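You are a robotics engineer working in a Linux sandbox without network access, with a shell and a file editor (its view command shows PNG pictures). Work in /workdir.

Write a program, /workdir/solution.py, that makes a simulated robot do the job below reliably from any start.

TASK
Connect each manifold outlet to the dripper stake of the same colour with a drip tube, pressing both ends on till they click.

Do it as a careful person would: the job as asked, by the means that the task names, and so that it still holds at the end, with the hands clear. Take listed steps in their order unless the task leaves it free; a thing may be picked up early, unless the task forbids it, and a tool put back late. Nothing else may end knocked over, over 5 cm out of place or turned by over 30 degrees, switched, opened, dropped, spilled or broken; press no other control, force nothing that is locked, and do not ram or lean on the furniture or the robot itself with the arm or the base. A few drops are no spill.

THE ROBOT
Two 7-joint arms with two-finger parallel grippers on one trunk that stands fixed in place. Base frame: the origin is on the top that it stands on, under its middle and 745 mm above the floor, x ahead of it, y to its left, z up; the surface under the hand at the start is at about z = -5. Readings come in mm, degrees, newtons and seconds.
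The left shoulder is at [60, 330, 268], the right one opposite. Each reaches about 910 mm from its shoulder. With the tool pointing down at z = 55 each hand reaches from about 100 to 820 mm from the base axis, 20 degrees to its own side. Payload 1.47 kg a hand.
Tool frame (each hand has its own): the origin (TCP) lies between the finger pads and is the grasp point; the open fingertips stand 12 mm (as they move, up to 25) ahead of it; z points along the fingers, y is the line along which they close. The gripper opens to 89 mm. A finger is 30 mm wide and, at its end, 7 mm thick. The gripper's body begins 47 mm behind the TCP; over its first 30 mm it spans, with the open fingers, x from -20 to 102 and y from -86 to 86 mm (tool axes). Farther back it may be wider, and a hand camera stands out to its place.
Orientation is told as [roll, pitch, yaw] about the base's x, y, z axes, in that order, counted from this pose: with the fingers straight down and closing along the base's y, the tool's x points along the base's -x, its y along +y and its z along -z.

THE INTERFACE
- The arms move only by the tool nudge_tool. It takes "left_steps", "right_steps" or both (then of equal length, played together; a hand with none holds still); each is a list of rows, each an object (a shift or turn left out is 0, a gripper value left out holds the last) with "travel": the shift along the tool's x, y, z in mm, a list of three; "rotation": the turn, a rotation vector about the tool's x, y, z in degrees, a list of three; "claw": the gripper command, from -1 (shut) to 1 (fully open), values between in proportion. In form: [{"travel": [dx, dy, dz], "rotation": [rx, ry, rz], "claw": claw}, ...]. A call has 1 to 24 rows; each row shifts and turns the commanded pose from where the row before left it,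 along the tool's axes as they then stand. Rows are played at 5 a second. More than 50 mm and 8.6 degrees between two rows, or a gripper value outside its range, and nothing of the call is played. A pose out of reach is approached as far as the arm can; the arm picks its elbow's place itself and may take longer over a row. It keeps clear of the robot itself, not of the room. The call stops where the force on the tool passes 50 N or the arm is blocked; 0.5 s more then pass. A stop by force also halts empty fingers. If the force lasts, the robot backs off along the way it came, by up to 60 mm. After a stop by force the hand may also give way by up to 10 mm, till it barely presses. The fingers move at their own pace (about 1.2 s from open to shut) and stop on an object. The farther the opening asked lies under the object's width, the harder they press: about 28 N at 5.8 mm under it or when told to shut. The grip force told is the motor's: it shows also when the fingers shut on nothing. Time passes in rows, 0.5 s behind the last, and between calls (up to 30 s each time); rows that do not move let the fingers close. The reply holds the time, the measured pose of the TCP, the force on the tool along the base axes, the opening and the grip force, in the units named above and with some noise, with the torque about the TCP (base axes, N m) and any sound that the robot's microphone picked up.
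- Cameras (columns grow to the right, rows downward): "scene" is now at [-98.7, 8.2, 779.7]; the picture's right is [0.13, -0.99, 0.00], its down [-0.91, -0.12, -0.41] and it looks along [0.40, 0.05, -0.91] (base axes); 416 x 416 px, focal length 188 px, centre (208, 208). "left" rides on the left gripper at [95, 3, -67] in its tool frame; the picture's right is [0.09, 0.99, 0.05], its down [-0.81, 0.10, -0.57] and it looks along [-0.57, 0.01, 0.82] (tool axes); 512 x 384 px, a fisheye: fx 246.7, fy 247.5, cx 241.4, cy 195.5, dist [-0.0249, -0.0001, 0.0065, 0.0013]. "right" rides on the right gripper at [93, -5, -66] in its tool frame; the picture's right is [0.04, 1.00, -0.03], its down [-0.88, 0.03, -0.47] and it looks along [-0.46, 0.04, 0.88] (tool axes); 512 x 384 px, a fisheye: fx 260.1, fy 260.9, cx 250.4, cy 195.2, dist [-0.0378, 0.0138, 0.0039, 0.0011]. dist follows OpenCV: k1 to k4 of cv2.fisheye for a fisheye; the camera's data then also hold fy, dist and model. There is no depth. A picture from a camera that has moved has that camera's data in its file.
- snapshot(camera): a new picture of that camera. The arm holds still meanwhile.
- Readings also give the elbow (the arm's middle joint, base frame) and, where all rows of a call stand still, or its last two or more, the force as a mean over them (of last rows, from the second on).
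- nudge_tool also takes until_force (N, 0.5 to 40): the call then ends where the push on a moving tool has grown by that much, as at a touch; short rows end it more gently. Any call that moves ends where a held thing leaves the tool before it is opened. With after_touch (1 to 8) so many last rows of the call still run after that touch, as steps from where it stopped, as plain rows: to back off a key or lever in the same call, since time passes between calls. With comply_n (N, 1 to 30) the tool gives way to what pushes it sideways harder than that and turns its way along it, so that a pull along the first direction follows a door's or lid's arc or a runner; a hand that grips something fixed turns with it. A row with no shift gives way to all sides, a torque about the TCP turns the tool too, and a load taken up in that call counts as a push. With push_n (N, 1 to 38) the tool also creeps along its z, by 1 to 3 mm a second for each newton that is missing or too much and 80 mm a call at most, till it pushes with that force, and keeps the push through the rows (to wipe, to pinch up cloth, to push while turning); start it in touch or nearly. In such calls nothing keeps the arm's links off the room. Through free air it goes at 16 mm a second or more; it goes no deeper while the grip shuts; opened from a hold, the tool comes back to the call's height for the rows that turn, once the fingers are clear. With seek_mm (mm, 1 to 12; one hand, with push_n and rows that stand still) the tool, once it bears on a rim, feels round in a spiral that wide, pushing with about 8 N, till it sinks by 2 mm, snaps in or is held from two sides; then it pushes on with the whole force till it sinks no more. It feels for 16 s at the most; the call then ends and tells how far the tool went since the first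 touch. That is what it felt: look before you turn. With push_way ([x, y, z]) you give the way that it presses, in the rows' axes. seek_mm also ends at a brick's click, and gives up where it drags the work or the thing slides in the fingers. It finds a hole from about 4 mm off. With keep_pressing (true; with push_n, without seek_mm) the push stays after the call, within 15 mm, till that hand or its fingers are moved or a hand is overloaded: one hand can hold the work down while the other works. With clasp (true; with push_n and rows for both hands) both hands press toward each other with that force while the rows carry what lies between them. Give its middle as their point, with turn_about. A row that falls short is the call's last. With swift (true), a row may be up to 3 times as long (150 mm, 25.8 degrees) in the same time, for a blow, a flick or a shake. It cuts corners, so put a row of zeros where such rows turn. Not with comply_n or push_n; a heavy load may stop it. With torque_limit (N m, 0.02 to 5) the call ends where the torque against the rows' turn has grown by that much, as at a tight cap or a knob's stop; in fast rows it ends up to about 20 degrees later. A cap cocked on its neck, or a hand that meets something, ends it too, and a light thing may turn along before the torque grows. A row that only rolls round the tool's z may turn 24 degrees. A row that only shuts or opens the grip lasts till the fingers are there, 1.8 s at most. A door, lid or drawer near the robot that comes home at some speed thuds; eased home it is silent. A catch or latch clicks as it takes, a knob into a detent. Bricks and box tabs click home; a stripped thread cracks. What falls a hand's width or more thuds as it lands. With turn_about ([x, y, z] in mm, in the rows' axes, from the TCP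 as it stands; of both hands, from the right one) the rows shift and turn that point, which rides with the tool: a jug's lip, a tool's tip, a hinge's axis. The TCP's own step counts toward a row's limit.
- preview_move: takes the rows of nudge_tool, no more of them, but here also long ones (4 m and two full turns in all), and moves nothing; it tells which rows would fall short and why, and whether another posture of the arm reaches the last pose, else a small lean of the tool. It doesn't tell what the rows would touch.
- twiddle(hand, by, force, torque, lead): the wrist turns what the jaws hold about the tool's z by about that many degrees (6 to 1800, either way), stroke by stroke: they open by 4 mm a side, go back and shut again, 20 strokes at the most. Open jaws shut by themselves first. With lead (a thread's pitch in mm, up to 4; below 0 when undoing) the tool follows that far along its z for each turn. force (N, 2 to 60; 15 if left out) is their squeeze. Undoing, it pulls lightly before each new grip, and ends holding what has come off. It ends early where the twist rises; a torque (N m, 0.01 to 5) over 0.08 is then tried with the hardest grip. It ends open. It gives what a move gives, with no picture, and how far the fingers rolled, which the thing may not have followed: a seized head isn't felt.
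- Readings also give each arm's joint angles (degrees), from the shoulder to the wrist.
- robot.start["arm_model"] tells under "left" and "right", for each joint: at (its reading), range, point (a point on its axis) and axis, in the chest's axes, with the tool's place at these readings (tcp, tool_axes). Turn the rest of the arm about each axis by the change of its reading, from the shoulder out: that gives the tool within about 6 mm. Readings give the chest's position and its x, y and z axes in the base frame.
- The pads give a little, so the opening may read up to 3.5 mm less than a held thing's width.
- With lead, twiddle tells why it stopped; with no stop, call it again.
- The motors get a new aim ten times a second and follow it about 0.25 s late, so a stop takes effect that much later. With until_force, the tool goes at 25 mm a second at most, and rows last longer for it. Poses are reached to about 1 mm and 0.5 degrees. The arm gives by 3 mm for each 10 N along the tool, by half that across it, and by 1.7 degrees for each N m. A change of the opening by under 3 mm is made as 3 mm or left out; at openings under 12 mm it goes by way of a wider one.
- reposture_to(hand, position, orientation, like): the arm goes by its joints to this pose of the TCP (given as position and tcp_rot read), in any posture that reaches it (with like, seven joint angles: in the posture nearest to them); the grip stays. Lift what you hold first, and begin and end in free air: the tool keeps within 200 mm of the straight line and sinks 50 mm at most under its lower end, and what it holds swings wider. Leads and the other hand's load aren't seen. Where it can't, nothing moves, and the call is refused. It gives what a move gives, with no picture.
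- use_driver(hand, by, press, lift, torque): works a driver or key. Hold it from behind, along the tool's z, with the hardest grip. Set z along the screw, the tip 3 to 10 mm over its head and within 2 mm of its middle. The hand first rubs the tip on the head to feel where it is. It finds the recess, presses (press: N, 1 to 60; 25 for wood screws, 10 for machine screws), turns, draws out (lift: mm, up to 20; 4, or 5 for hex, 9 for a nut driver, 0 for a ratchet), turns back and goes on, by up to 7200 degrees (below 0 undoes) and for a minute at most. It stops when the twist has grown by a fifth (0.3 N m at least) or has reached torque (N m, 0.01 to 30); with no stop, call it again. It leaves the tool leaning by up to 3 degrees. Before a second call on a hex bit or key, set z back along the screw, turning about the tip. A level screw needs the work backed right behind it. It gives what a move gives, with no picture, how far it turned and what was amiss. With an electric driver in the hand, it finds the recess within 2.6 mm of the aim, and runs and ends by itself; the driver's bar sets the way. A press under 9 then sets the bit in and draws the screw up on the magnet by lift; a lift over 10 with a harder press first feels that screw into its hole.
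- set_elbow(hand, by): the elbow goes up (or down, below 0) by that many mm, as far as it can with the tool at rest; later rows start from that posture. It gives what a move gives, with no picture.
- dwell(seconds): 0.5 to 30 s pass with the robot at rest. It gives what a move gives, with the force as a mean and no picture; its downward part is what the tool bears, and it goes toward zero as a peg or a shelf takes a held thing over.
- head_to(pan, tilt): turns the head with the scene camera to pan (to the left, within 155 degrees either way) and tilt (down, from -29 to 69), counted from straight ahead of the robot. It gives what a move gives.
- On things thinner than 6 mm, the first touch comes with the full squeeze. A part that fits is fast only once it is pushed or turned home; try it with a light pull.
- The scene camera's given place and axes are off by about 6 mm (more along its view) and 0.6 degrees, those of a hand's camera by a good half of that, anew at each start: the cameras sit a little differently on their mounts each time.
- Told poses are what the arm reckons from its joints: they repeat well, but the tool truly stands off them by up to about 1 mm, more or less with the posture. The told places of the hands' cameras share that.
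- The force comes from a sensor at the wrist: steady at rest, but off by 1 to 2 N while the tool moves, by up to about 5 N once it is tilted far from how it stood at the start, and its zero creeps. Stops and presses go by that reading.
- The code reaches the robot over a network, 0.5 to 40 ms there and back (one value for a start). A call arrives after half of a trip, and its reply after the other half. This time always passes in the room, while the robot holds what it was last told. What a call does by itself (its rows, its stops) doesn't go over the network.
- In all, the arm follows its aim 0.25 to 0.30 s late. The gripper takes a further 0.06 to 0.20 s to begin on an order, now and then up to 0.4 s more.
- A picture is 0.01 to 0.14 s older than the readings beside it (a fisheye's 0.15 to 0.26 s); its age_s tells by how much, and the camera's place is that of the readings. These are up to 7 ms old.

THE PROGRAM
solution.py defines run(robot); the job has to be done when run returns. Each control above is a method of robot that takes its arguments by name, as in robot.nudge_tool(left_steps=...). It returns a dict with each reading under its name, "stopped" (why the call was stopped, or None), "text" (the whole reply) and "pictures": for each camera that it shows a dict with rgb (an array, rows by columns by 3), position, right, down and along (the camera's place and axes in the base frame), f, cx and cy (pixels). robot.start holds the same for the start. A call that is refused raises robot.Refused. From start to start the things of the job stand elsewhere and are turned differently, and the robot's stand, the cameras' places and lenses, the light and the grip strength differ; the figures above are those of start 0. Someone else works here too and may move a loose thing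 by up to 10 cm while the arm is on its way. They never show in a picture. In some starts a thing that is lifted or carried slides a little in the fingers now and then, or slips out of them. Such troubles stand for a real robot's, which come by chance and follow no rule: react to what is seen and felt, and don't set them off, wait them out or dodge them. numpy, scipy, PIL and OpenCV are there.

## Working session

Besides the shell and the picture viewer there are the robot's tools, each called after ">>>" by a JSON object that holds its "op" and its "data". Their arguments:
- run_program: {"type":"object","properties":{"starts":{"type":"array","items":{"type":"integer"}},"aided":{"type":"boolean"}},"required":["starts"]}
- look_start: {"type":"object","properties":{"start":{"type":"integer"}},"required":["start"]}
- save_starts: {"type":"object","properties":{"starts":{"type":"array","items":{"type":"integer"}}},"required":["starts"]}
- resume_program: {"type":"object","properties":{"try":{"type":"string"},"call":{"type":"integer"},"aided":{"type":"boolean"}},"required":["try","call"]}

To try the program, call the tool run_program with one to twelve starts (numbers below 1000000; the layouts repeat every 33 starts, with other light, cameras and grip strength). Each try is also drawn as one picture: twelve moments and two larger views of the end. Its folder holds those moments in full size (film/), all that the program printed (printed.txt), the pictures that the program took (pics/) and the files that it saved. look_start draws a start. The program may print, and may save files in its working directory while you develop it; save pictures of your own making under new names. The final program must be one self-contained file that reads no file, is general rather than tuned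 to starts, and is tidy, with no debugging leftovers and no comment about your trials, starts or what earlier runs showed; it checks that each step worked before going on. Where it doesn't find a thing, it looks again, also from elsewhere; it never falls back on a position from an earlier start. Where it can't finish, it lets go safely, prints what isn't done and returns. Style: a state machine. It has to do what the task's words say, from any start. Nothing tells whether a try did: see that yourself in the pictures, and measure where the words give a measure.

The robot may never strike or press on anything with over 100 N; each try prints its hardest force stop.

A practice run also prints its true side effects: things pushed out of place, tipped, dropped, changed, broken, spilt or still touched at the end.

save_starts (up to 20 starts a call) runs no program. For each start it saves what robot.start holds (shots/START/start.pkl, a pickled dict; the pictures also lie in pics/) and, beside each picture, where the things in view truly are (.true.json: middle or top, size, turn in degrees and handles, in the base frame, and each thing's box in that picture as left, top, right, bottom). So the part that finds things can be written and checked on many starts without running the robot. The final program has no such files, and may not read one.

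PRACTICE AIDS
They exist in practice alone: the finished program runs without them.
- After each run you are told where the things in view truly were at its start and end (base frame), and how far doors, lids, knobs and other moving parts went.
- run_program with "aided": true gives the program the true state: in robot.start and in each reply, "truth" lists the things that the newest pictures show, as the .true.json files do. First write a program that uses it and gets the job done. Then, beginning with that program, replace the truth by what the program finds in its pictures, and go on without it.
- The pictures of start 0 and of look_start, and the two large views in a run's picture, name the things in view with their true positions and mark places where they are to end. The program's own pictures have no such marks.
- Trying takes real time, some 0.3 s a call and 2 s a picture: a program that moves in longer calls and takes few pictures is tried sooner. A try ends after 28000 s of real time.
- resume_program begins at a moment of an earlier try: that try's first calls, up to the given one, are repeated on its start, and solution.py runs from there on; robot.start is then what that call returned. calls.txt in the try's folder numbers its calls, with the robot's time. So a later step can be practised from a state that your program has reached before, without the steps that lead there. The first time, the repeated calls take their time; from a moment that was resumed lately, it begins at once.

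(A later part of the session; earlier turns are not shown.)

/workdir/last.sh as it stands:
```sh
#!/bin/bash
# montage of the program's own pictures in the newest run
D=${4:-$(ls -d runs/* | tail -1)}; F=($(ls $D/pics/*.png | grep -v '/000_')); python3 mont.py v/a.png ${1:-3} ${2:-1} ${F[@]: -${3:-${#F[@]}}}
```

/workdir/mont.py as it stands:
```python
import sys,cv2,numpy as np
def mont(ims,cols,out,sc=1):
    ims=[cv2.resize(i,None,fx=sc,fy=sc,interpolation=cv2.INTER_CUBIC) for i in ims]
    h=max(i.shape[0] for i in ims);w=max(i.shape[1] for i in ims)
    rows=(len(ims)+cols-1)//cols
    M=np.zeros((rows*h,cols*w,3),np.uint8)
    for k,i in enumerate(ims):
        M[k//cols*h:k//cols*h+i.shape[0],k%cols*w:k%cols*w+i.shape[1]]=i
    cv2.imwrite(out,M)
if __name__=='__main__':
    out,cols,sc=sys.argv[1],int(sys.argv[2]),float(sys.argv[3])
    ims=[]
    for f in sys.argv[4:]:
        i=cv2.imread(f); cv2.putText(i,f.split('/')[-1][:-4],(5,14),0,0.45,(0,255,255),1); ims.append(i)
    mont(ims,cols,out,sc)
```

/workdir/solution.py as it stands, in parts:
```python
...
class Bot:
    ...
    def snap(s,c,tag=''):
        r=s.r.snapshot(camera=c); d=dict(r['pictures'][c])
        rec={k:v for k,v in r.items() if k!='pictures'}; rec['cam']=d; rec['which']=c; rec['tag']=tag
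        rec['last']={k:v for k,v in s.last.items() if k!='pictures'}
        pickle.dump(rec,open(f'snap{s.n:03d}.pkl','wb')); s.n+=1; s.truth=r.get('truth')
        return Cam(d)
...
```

```bash
cd /workdir; ls -ld --time-style=full-iso runs/* | awk '{print $7,$9}'; mkdir -p src; cat > src/a_geometry.py <<'E'
"""Connects each manifold outlet to the dripper stake of its colour with a drip tube.

One hand lifts a tube so that its far connector hangs mouth down, and the other hand takes
that connector. The first hand lets go and takes the end that now hangs. Both connectors are
set on their barbs and pressed till they snap. Lengths are in mm, angles in degrees.
"""
from collections import Counter, namedtuple
from dataclasses import dataclass, field
from itertools import combinations, product

import cv2
import numpy as np
from scipy import ndimage
from scipy.optimize import least_squares, linear_sum_assignment
from scipy.spatial.transform import Rotation

HANDS = ("left", "right")
SIDE = {"left": 1, "right": -1}
OTHER = {"left": "right", "right": "left"}
SHOULDER = {hand: np.array([60.0, 330.0 * SIDE[hand], 268.0]) for hand in HANDS}
UP = np.array([0.0, 0.0, 1.0])
FINGERTIP = 24.0                        # ahead of the TCP, with the jaws nearly shut


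# ---------------------------------------------------------------- geometry

# yaw is the heading of the hand camera's side, counted on past 180 as the wrist is wound.
Pose = namedtuple("Pose", "p R yaw")


def norm(v):
    return np.linalg.norm(v, axis=-1)


def unit(v):
    v = np.asarray(v, float)
    return v / np.maximum(norm(v), 1e-9)[..., None]


def wrap(angle):
    return (angle + 180.0) % 360.0 - 180.0


def toward(angle):
    t = np.radians(angle)
    return np.stack([np.cos(t), np.sin(t), 0.0 * t], axis=-1)


def heading(v):
    return float(np.degrees(np.arctan2(v[1], v[0])))


def angle_between(a, b):
    return float(np.degrees(np.arccos(np.clip(unit(a) @ unit(b), -1.0, 1.0))))


def turn(vector):
    return Rotation.from_rotvec(vector, degrees=True).as_matrix()


def turn_vector(R):
    return Rotation.from_matrix(R).as_rotvec(degrees=True)


def at_height(p, z):
    return np.array([p[0], p[1], z])


def tool_axes(yaw, lean=0.0, way=-UP):
    """Axes of a tool that points along `way`, then leans its wrist to the camera's side."""
    z = unit(way)
    x = unit(toward(yaw) - z * (z @ toward(yaw)))
    return np.column_stack([x, np.cross(z, x), z]) @ turn([0.0, -lean, 0.0])


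def tool_pose(place, yaw, lean=0.0, way=-UP, point=(0.0, 0.0, 0.0)):
    """The pose that brings `point` of the tool to `place`."""
    R = tool_axes(yaw, lean, way)
    return Pose(np.asarray(place, float) - R @ point, R, yaw)


def shifted(pose, by):
    return pose._replace(p=pose.p + by)


def yaw_and_swing(R, near):
    """Splits an orientation into a yaw close to `near` and the tilt that remains."""
    axis = unit(np.cross(R[:, 2], -UP))
    upright = turn(axis * angle_between(R[:, 2], -UP)) @ R
    return near + wrap(heading(upright[:, 0]) - near), turn_vector(upright.T @ R)


def between(a, b, t):
    """The pose a share t of the way from a to b; the yaw goes the way that the wrist allows."""
    (yaw_a, swing_a), (yaw_b, swing_b) = yaw_and_swing(a.R, a.yaw), yaw_and_swing(b.R, b.yaw)
    yaw = yaw_a + t * (yaw_b - yaw_a)
    R = tool_axes(yaw) @ turn(swing_a + t * (swing_b - swing_a))
    return Pose(a.p + t * (b.p - a.p), R, yaw)


def turn_needed(a, b):
    (yaw_a, swing_a), (yaw_b, swing_b) = yaw_and_swing(a.R, a.yaw), yaw_and_swing(b.R, b.yaw)
    return abs(yaw_b - yaw_a) + norm(swing_b - swing_a)


def row_between(a, b):
    return {"travel": (a.R.T @ (b.p - a.p)).tolist(), "rotation": turn_vector(a.R.T @ b.R).tolist()}


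E
cat > src/d_arms.py <<'E'
# ---------------------------------------------------------------- the arms

class Trouble(Exception):
    """A step did not work."""


class Arms:
    """Moves the hands to poses in the base frame and keeps the latest readings."""

    def __init__(self, robot):
        self.robot = robot
        self.readings = robot.start
        self.mounting = {hand: np.zeros(6) for hand in HANDS}

    def pose(self, hand):
        p = np.array(self.readings[hand + "_position"], float)
        R = Rotation.from_euler("xyz", self.readings[hand + "_tcp_rot"], degrees=True).as_matrix()
        R = R @ tool_axes(180.0)
        wound = heading(p - SHOULDER[hand]) + SIDE[hand] * self.joints(hand)[6]
        return Pose(p, R, yaw_and_swing(R, wound)[0])

    def joints(self, hand):
        return np.array(self.readings[hand + "_joint angles"], float)

    def force(self, hand):
        return np.array(self.readings[hand + "_ft_force"], float)

    def opening(self, hand):
        return self.readings[hand + "_opening"]

    def play(self, rows, **options):
        steps = {hand + "_steps": hand_rows for hand, hand_rows in rows.items()}
        self.readings = self.robot.nudge_tool(**steps, **options)
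        return self.readings

    def rows_along(self, paths, step):
        """Rows that take each hand through its poses, the hands keeping pace."""
        legs = {hand: list(zip([self.pose(hand)] + path, path)) for hand, path in paths.items()}
        rows = {hand: [] for hand in paths}
        for together in zip(*legs.values()):
            count = 1 + int(max(max(norm(b.p - a.p) / step, turn_needed(a, b) / 8.4)
                                for a, b in together))
            for hand, (a, b) in zip(legs, together):
                poses = [between(a, b, i / count) for i in range(count + 1)]
                rows[hand] += [row_between(*pair) for pair in zip(poses, poses[1:])]
        return rows

    def move_together(self, paths, step=45.0, opening=None):
        rows = self.rows_along(paths, step)
        if opening is not None:
            for hand_rows in rows.values():
                hand_rows[0]["claw"] = opening / 44.5 - 1.0
        for i in range(0, max(map(len, rows.values())), 24):
            reply = self.play({hand: hand_rows[i:i + 24] for hand, hand_rows in rows.items()})
            if reply["stopped"]:
                raise Trouble(reply["stopped"])
            if "out of reach" in reply["text"]:
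                break
        for hand, path in paths.items():
            now = self.pose(hand)
            if norm(now.p - path[-1].p) > 8.0 or norm(turn_vector(now.R.T @ path[-1].R)) > 5.0:
                raise Trouble(f"the {hand} hand fell short of {np.round(path[-1].p)}")

    def move(self, hand, *path, step=45.0, opening=None):
        self.move_together({hand: list(path)}, step, opening)

    def move_exactly(self, hand, goal, step=12.0):
        self.move(hand, goal, step=step)
        for _ in range(3):
            if norm(self.pose(hand).p - goal.p) < 0.7:
                break
            self.move(hand, goal)

    def set_jaws(self, hand, opening):
        self.play({hand: [{"claw": opening / 44.5 - 1.0}]})

    def rest(self, seconds):
        self.readings = self.robot.dwell(seconds=seconds)

    def reposture(self, hand, goal):
        """Goes by the joints to a pose, with the elbow up and the wrist unwound."""
        swing = -SIDE[hand] * heading(goal.p - SHOULDER[hand])
        like = [swing, -20.0, 0.0, 120.0, 0.0, 80.0, SIDE[hand] * goal.yaw + swing]
        angles = Rotation.from_matrix(goal.R @ tool_axes(180.0).T).as_euler("xyz", degrees=True)
        self.readings = self.robot.reposture_to(hand=hand, position=goal.p.tolist(),
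                                                orientation=angles.tolist(), like=like)

    def look(self, hand):
        return View(self.robot.snapshot(camera=hand)["pictures"][hand], self.mounting[hand])


E
cat > dev.py <<'E'


# ---- development wrapper: records every call
import pickle as _pickle, time as _time
class _Recorder:
    def __init__(s, robot):
        s._r = robot; s.start = robot.start; s.Refused = robot.Refused; s.log = []; s.note = ''
    def __getattr__(s, name):
        f = getattr(s._r, name)
        def call(**k):
            r = f(**k); s.log.append((name, k, r, s.note)); return r
        return call
_run = run
def run(robot):
    rec = _Recorder(robot); t = _time.time()
    try: _run(rec)
    finally:
        _pickle.dump((robot.start, rec.log), open('log.pkl', 'wb')); print('real', round(_time.time() - t), 'cpu', round(_time.process_time()))
E
cat > e7.py <<'E'
def View(*a): return None
def run(robot):
    A=Arms(robot)
    for h in sorted(HANDS,key=lambda h:-abs(A.pose(h).p[1])):
        A.reposture(h,tool_pose([400,330*SIDE[h],300],0.)); print(A.joints(h))
    robot.snapshot(camera='scene')
    for x,y,yaw in [(560,280,0),(300,470,40),(400,330,0)]:
        A.move_together({h:[tool_pose([x,y*SIDE[h],300],yaw*SIDE[h])] for h in HANDS})
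        for h in HANDS: A.look(h)
    for h in HANDS:
        s=SIDE[h]
        A.move(h,tool_pose([270,s*50,300],0)); A.look(h); print(A.joints(h))
        A.move(h,tool_pose([400,s*330,300],0))
    h='left'
    for g in [tool_pose([185,283,20],0),tool_pose([200,0,80],-180,37),tool_pose([300,100,100],0)]:
        r=robot.preview_move(left_steps=A.rows_along({h:[g]},45)[h][:24]); print({k:v for k,v in r.items() if k!='truth'})
E
cat src/a_geometry.py src/d_arms.py e7.py dev.py > solution.py
```

```text
16:51:02.877096627 runs/002_start1
16:53:59.809104089 runs/003_start0
16:58:45.029116119 runs/004_start0
17:03:47.441128875 runs/005_start0
17:06:56.961136868 runs/006_start0
17:08:36.513141067 runs/007_start0
17:11:19.641147948 runs/008_start0
17:12:36.341151183 runs/009_start0
17:13:49.509154269 runs/010_start0
17:14:51.497156883 runs/011_start0
17:16:09.997160194 runs/012_start0
```

>>> {"op": "run_program", "data": {"starts": [2], "aided": true}}

```text
start 2: the program ran to its end; ended at 24 s after 21 calls; force stops 0; side effects: none; picture: runs/013_start2/film.png
truly, at the start (base frame, mm): drip tube middle [238.0, 366.0, -4.0]; tube connector middle [150.0, 373.0, 0.0], turned -75.0 degrees; tube connector middle [182.0, 285.0, 0.0], turned 147.0 degrees; drip tube middle [332.0, 365.0, -4.0]; tube connector middle [286.0, 280.0, 0.0], turned -12.0 degrees; tube connector middle [386.0, 286.0, 0.0], turned -164.0 degrees; drip tube middle [483.0, 251.0, -4.0]; tube connector middle [507.0, 157.0, 0.0], turned 19.0 degrees; tube connector middle [572.0, 227.0, 0.0], turned -125.0 degrees; drip tube middle [83.0, -201.0, -4.0]; tube connector middle [23.0, -135.0, 0.0], turned -158.0 degrees; tube connector middle [73.0, -115.0, 0.0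], turned 29.0 degrees; drip tube middle [251.0, -316.0, -4.0]; tube connector middle [285.0, -233.0, 0.0], turned 139.0 degrees; tube connector middle [313.0, -264.0, 0.0], turned 162.0 degrees; white daisy plant middle [670.0, 506.0, 151.0], turned -8.0 degrees
truly, at the end (base frame, mm): drip tube middle [238.0, 366.0, -4.0]; tube connector middle [150.0, 373.0, 0.0], turned -75.0 degrees; tube connector middle [182.0, 285.0, 0.0], turned 147.0 degrees; drip tube middle [332.0, 365.0, -4.0]; tube connector middle [286.0, 280.0, 0.0], turned -12.0 degrees; tube connector middle [386.0, 286.0, 0.0], turned -164.0 degrees; drip tube middle [483.0, 251.0, -4.0]; tube connector middle [507.0, 157.0, 0.0], turned 19.0 degrees; tube connector middle [572.0, 227.0, 0.0], turned -125.0 degrees; drip tube middle [83.0, -201.0, -4.0]; tube connector middle [23.0, -135.0, 0.0], turned -158.0 degrees; tube connector middle [73.0, -115.0, 0.0], turned 29.0 degrees; drip tube middle [251.0, -316.0, -4.0]; tube connector middle [285.0, -233.0, 0.0], turned 139.0 degrees; tube connector middle [313.0, -264.0, 0.0], turned 162.0 degrees; lobelia plant middle [521.0, -540.0, 112.0], turned -8.0 degrees
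[-5.00e-01 -2.73e+01  5.00e-01  1.31e+02  1.00e-01  7.62e+01  0.00e+00]
[ -0.2 -27.3   0.3 131.    0.   76.2   0. ]
[ 14.5 -29.8  30.8 128.9  14.8  77.7  38.7]
[ 14.9 -30.2  30.6 129.2  15.   77.7  38.8]
{'stopped': None, 'text': 'left hand would fall short: row 7, 8 (row 7: joint 2, 4 at its end (1 is at the shoulder); short by 10.0 mm and 0.0 degrees; another posture of the arm reaches the last pose)', 'left hand would fall short': 'row 7, 8 (row 7: joint 2, 4 at its end (1 is at the shoulder); short by 10.0 mm and 0.0 degrees; another posture of the arm reaches the last pose)', 'pictures': {}}
{'stopped': None, 'text': 'every row is in reach', 'every row is in reach': '', 'pictures': {}}
{'stopped': None, 'text': 'every row is in reach', 'every row is in reach': '', 'pictures': {}}
real 20 cpu 1
```

```bash
cd /workdir; python3 - <<'E'
s=open('e7.py').read()
s=s[:s.index("    h='left'")].replace("; print(A.joints(h))","")
open('e7.py','w').write(s)
E
cat src/a_geometry.py src/d_arms.py e7.py dev.py > solution.py; ./last.sh 3 1
```

```text
(no output)
```

View /workdir/v/a.png

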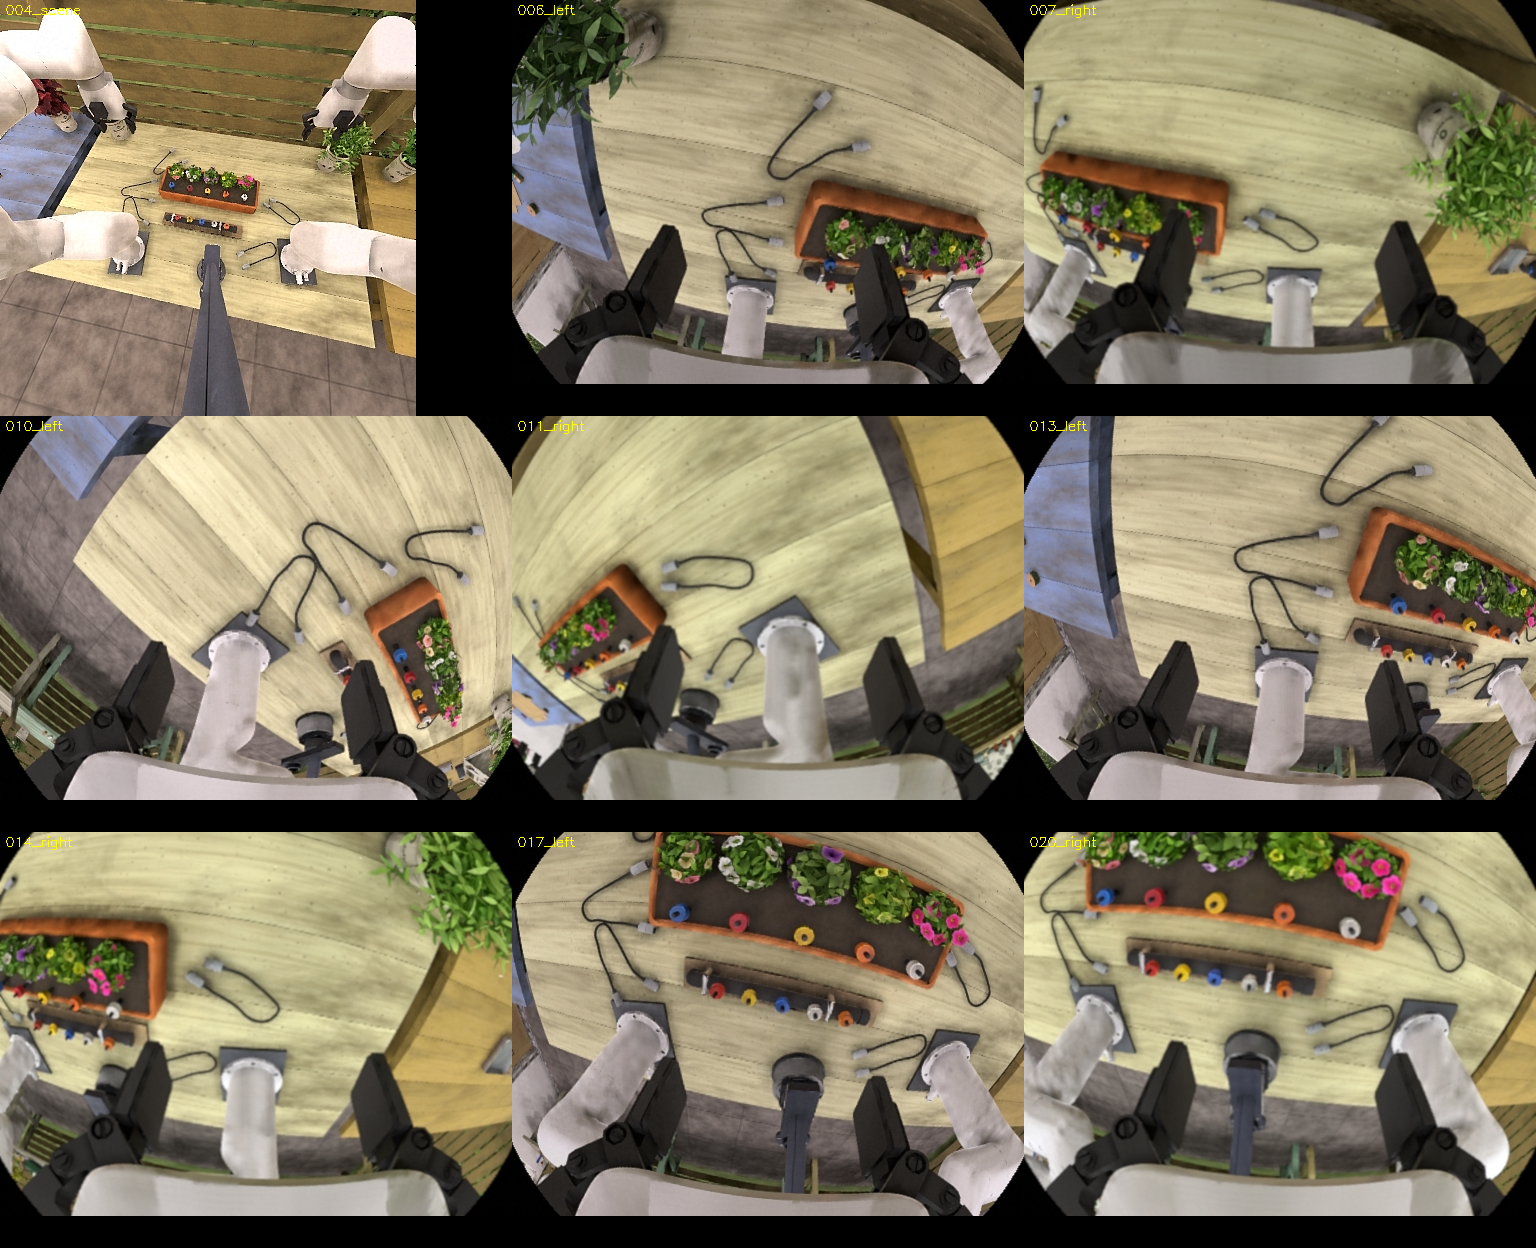

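```bash
cd /workdir; cat > src/b_vision.py <<'E'
# ---------------------------------------------------------------- pictures

class View:
    """A hand camera's picture. `mounting` is how that camera sits off its told place."""

    def __init__(self, picture, mounting, tool, opening):
        self.rgb = cv2.GaussianBlur(np.asarray(picture["rgb"], np.float32), (0, 0), 0.6)
        self.told_p = np.array(picture["position"], float)
        self.told_R = np.column_stack([picture["right"], picture["down"], picture["along"]])
        self.focal = np.array([picture["f"], picture["fy"]])
        self.centre = np.array([picture["cx"], picture["cy"]])
        self.lens = np.r_[picture["dist"][::-1], 1.0]
        self.mounting, self.tool, self.opening = mounting, tool, opening
        self.remount()

    def remount(self):
        self.p = self.told_p + self.told_R @ self.mounting[:3]
        self.R = self.told_R @ turn(self.mounting[3:])

    def project(self, points):
        q = (points - self.p) @ self.R
        off_axis = np.arctan2(norm(q[..., :2]), q[..., 2])
        bent = off_axis * np.polyval(self.lens, np.minimum(off_axis, 1.3) ** 2)
        return unit(q[..., :2]) * bent[..., None] * self.focal + self.centre

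    def rays(self, pixels):
        m = (pixels - self.centre) / self.focal
        off_axis = bent = norm(m)[..., None]
        for _ in range(8):
            off_axis = bent / np.polyval(self.lens, off_axis ** 2)
        return np.concatenate([unit(m) * np.sin(off_axis), np.cos(off_axis)], axis=-1) @ self.R.T

    def pixels_per_mm(self, point):
        return self.focal[0] / norm(point - self.p)

    def shows(self, points):
        """Whether the points lie in the picture and not behind the camera's own gripper."""
        pixels = self.project(points)
        size = np.array(self.rgb.shape[1::-1])
        shown = np.all((pixels > 2) & (pixels < size - 3), axis=-1)
        shown &= norm(pixels - self.centre) < 0.5 * size[0]
        eye, q = (self.p - self.tool.p) @ self.tool.R, (points - self.tool.p) @ self.tool.R
        for x in (17.0, 0.0, -17.0):
            share = (eye[0] - x) / np.maximum(eye[0] - q[..., 0], 1e-6)
            cut = eye + share[..., None] * (q - eye)
            out, z = np.abs(cut[..., 1]) - self.opening / 2, cut[..., 2]
            finger = (z < FINGERTIP + 3) & (out > -3) & (out < 18)
            linkage = (z < -10) & (out > -8) & (out < 60)
            shown &= ~((share < 1) & (finger | linkage | (z < -48)))
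        return shown

    def at(self, image, points):
        return sample(image, self.project(points))


def sample(image, pixels):
    """Bilinear values of an image at an array of (column, row) places."""
    flat = np.asarray(pixels, np.float32).reshape(-1, 2)
    padded = np.vstack([flat, np.zeros((1024 - len(flat) % 1024, 2), np.float32)])
    values = cv2.remap(image, padded.reshape(-1, 1024, 2), None, cv2.INTER_LINEAR)
    return values.reshape(len(padded), -1)[:len(flat)].reshape(np.shape(pixels)[:-1] + image.shape[2:])


def ramp(value, low, high):
    return np.clip((value - low) / (high - low), 0.0, 1.0)


def chroma(rgb):
    return (rgb + 4.0) / (rgb + 4.0).sum(axis=-1, keepdims=True)


def level_grid(centre, half, pitch, z):
    ticks = np.arange(-half, half + 0.1, pitch)
    x, y = np.meshgrid(centre[0] + ticks, centre[1] + ticks)
    return np.stack([x, y, np.full_like(x, z)], axis=-1)


Outline = namedtuple("Outline", "radial axial pixels normals")


def cylinder_outline(view, centre, axis, radius, half):
    """Points on a cylinder's outline, as offsets from its middle and as pixels with normals."""
    to_eye = view.p - centre
    facing = to_eye - (to_eye @ axis) * axis
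    grazing = np.arccos(min(1.0, radius / max(norm(facing), 1e-6)))
    around = np.radians(np.arange(-172.5, 180.0, 15.0))
    spots = []
    for end in (-1, 1):
        face_shown = end * (to_eye @ axis) > half
        spots += [(phi, end) for phi in around if (abs(phi) > grazing) == face_shown]
    if 2 * half * norm(facing) / norm(to_eye) * view.pixels_per_mm(centre) > 4:
        spots += list(product((-grazing, grazing), np.linspace(-0.8, 0.8, round(half * 0.7))))
    phi, axial = np.array(spots).T
    radial = np.outer(np.cos(phi), unit(facing)) + np.outer(np.sin(phi), np.cross(axis, unit(facing)))
    points = centre + radius * radial + half * np.outer(axial, axis)
    tangents = np.where(np.abs(axial)[:, None] == 1, np.cross(axis, radial), axis)
    pixels = view.project(points)
    normals = unit((view.project(points + 0.1 * tangents) - pixels)[:, ::-1] * [1, -1])
    normals *= np.sign(np.sum(normals * (pixels - view.project(centre)), axis=1))[:, None]
    return Outline(radial, axial, pixels, normals)


def snap_to_edges(view, outline, reach, likeness):
    """Shifts outline points along their normals to where the object's colour ends."""
    offsets = np.arange(-reach - 2.5, reach + 2.6, 0.5)
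    colours = sample(view.rgb, outline.pixels[:, None] + offsets[:, None] * outline.normals[:, None])
    like = likeness(colours)
    step = norm(colours[:, 6:-2] - colours[:, 2:-6])
    score = np.sqrt(step) * like[:, :-8] * (1.0 - 0.8 * like[:, 8:])
    best = 1 + np.argmax((score * np.exp(-0.3 * (offsets[4:-4] / reach) ** 2))[:, 1:-1], axis=1)
    each = np.arange(len(best))
    for _ in range(3):
        uphill = np.argmax([step[each, best + i] for i in (-1, 0, 1)], axis=0) - 1
        best = np.clip(best + uphill, 1, step.shape[1] - 2)
    before, peak, after = (step[each, best + i] for i in (-1, 0, 1))
    shift = offsets[4:-4][best] + 0.25 * (after - before) / np.maximum(2 * peak - before - after, 1e-3)
    good = (peak >= np.maximum(before, after)) & (peak > 7) & (score[each, best] > 0.7)
    pixels = outline.pixels + shift[:, None] * outline.normals
    return Outline(outline.radial[good], outline.axial[good], pixels[good], outline.normals[good])


def edge_errors(view, edges, centre, axis, radius, half):
    points = centre + radius * edges.radial + half * np.outer(edges.axial, axis)
    return np.sum((view.project(points) - edges.pixels) * edges.normals, axis=1)


# ---------------------------------------------------------------- outlets and stakes

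PAIRS = 5
COLLAR_RADIUS, COLLAR_HALF = 12.0, 6.0
OUTLET_HEIGHT, STAKE_HEIGHT = 56.0, 97.0        # collar tops over the bench, roughly
BARB = 12.0                                     # stands on each collar


def disc_rows(view, height, pitches):
    """Rows of evenly spaced, plainly coloured discs at a height, as (score, places), best first."""
    grid = level_grid(view.tool.p, 400.0, 2.0, height)
    lab = cv2.cvtColor(view.at(view.rgb, grid) / 255.0, cv2.COLOR_RGB2Lab) * np.float32([0.8, 1, 1])

    def ring(radius):
        steps = np.round(toward(np.arange(0.0, 360.0, 30.0))[:, :2] * radius / 2.0).astype(int)
        return np.array([np.roll(lab, step, axis=(0, 1)) for step in steps])

    inner = ring(8.0)
    colour = np.median(inner, axis=0)
    disc = ramp(norm(inner - colour), 30, 12).mean(0) * ramp(norm(ring(18.0) - colour), 12, 28).mean(0) ** 2
    disc = cv2.GaussianBlur(disc * ramp(norm(colour), 35, 50) * view.shows(grid), (0, 0), 0.8)
    nearby = ndimage.maximum_filter(disc, 5)
    peaks = np.argwhere((disc == ndimage.maximum_filter(disc, 9)) & (disc > 0.15))
    rows = []
    for first, last in combinations(sorted(peaks, key=lambda peak: -peak[0]), 2):
        if pitches[0] < 2.0 * norm(last - first) / (PAIRS - 1) < pitches[1]:
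            cells = tuple(np.round(np.linspace(first, last, PAIRS)).astype(int).T)
            rows.append((np.sqrt(nearby[cells]).mean(), grid[cells]))
    return sorted(rows, key=lambda row: -row[0])[:8]


def find_ports(view):
    """Rough tops of the outlets, then of the stakes, each row from left to right; or None."""
    found, best = None, 0.55
    for (score_a, outlets), (score_b, stakes) in product(disc_rows(view, OUTLET_HEIGHT - 8, (41, 59)),
                                                         disc_rows(view, STAKE_HEIGHT - 8, (62, 88))):
        parallel = angle_between(outlets[0] - outlets[-1], stakes[0] - stakes[-1]) < 15
        apart = norm((stakes - outlets).mean(axis=0)[:2])
        if parallel and 90 < apart < 160 and score_a * score_b > best ** 2:
            found, best = np.vstack([outlets, stakes]), np.sqrt(score_a * score_b)
    return found


def collar_colour(view, top):
    return np.median(view.at(view.rgb, top + 8.0 * toward(np.arange(0.0, 360.0, 15.0))), axis=0)


def collar_edges(view, top, colour, radius, half, reach):
    def likeness(rgb):
        return ramp(norm(chroma(rgb) - chroma(colour)), 0.2, 0.08) * ramp(norm(rgb) / norm(colour), 0.3, 0.5)

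    return snap_to_edges(view, cylinder_outline(view, top - half * UP, UP, radius, half), reach, likeness)


def adjust_ports(views, tops, colours):
    """Fits the collars and the cameras' mountings to all views; returns tops and scatter (px)."""
    sizes = np.array([[COLLAR_RADIUS, COLLAR_HALF]] * 2)
    start = np.r_[np.zeros(12), sizes.ravel(), tops.ravel()]
    spread = np.r_[np.tile([3.0] * 3 + [0.4] * 3, 2), [1.0] * 4, [30.0] * tops.size]

    def unpack(x):
        for hand, mounting in zip(HANDS, x[:12].reshape(2, 6)):
            for view in views[hand]:
                view.mounting[:] = mounting
                view.remount()
        return x[16:].reshape(-1, 3), np.repeat(x[12:16].reshape(2, 2), PAIRS, axis=0)

    def errors(x, sightings):
        places, size = unpack(x)
        parts = [(x - start) / spread]
        for view, port, edges in sightings:
            radius, half = size[port, :1], size[port, 1:]
            parts.append(edge_errors(view, edges, places[port] - half * UP, UP, radius, half))
        return np.concatenate(parts)

    x = start
    for reach in (9.0, 6.0, 4.0, 2.5, 2.0):
        places, size = unpack(x)
        sightings = []
        for hand in HANDS:
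            for view in views[hand]:
                shown = np.flatnonzero(view.shows(places))
                seen = [collar_edges(view, places[i], colours[hand][i], *size[i], reach) for i in shown]
                if seen:
                    port = np.repeat(shown, [len(edges.axial) for edges in seen])
                    sightings.append((view, port, Outline(*map(np.concatenate, zip(*seen)))))
        fit = least_squares(errors, x, args=(sightings,), loss="soft_l1", f_scale=reach / 5, max_nfev=12)
        x = fit.x
    return unpack(x)[0], float(np.median(np.abs(fit.fun[len(x):])))


def pair_by_colour(colours):
    """For each stake the outlet of its colour, and the worst mismatch among the pairs."""
    shades = [chroma(np.array(seen)) for seen in colours.values()]
    cost = np.mean([norm(shade[PAIRS:, None] - shade[None, :PAIRS]) for shade in shades], axis=0)
    stakes, outlets = linear_sum_assignment(cost)
    return outlets, cost[stakes, outlets].max()


class Bench:
    """The fixed things. u runs leftward along the stakes, v from them towards the plants."""

    def __init__(self, tops):
        self.outlets, self.stakes = tops[:PAIRS], tops[PAIRS:]
        self.z = self.outlets[:, 2].mean() - OUTLET_HEIGHT
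        self.origin = at_height(self.stakes.mean(axis=0), self.z)
        self.yaw = heading(self.stakes[0] - self.stakes[-1]) - 90.0
        self.u, self.v = toward(self.yaw + 90.0), toward(self.yaw)
        self.axes = np.array([self.u, self.v, UP])

    def point(self, u, v, height):
        return self.origin + np.array([u, v, height]) @ self.axes

    def local(self, points):
        return (points - self.origin) @ self.axes.T


E
sed -i 's/        return View(self.robot.snapshot(camera=hand)\["pictures"\]\[hand\], self.mounting\[hand\])/        picture = self.robot.snapshot(camera=hand)["pictures"][hand]\n        return View(picture, self.mounting[hand], self.pose(hand), self.opening(hand))/' src/d_arms.py
cat > e7.py <<'E'
def run(robot):
    A=Arms(robot); np.set_printoptions(precision=1,suppress=True,linewidth=200)
    for h in sorted(HANDS,key=lambda h:-abs(A.pose(h).p[1])):
        A.reposture(h,tool_pose([400,330*SIDE[h],300],0.))
    for x,y,yaw in [(560,250,0),(300,470,40),(400,330,0)]:
        A.move_together({h:[tool_pose([x,y*SIDE[h],300],yaw*SIDE[h])] for h in HANDS})
        for h in HANDS: A.look(h)
    views={};cols={};tops=None
    for h in HANDS:
        s=SIDE[h]
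        A.move(h,tool_pose([280,s*30,300],0)); v=A.look(h); t=find_ports(v)
        if t is None: print('NOT FOUND'); return
        B=Bench(t); views[h]=[v]; cols[h]=[collar_colour(v,x) for x in t]
        for (u,vv,z),yaw,lean in [((40,-50,210),90,20),((0,-60,200),-90,0),((0,-20,200),-170,15)]:
            A.move(h,tool_pose(B.point(s*u,vv,z),B.yaw+s*yaw,lean)); views[h].append(A.look(h))
        A.move(h,tool_pose([400,s*330,300],0))
    t,e=adjust_ports(views,t,cols); print(e,pair_by_colour(cols))
E
cat src/a_geometry.py src/b_vision.py src/d_arms.py e7.py dev.py > solution.py
cat > off.py <<'E'
import pickle,glob,sys,json
for f in sorted(glob.glob('/workdir/src/*.py')): exec(compile(open(f).read(),f,'exec'))
from mont import mont
np.set_printoptions(precision=1,suppress=True,linewidth=220)
class Fake:
    def __init__(s,st): s.start=st
def load(run):
    d=glob.glob(f'/workdir/runs/{int(run):03d}_*')[0]
    st,log=pickle.load(open(d+'/log.pkl','rb')); A=Arms(Fake(st)); V=[]
    for i,(n,k,r,note) in enumerate(log):
        if 'left_position' in r: A.readings=r
        if n=='snapshot' and k['camera']!='scene':
            h=k['camera']; v=View(r['pictures'][h],A.mounting[h],A.pose(h),A.opening(h)); v.hand=h; v.truth=r.get('truth'); v.call=i; v.note=note; v.readings=A.readings; V.append(v)
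    A.dir=d; A.log=log
    return A,V
def bgr(v): return np.ascontiguousarray(v.rgb[...,::-1]).astype(np.uint8)
E
python3 -c "
from off import *
import time
A,V=load(13)
for v in V[-2:]:
    t=time.time();print(find_ports(v).T,time.time()-t)
"
```

```text
[[ 201.9  195.9  187.9  181.9  175.9  319.9  309.9  299.9  289.9  279.9]
 [ 138.    90.    42.    -4.   -52.   172.   100.    26.   -46.  -118. ]
 [  48.    48.    48.    48.    48.    89.    89.    89.    89.    89. ]] 0.5956900119781494
[[ 201.6  195.6  189.6  181.6  175.6  319.6  309.6  301.6  291.6  281.6]
 [ 140.8   92.8   46.8   -1.2  -49.2  176.8  102.8   30.8  -43.2 -117.2]
 [  48.    48.    48.    48.    48.    89.    89.    89.    89.    89. ]] 0.44192075729370117
```

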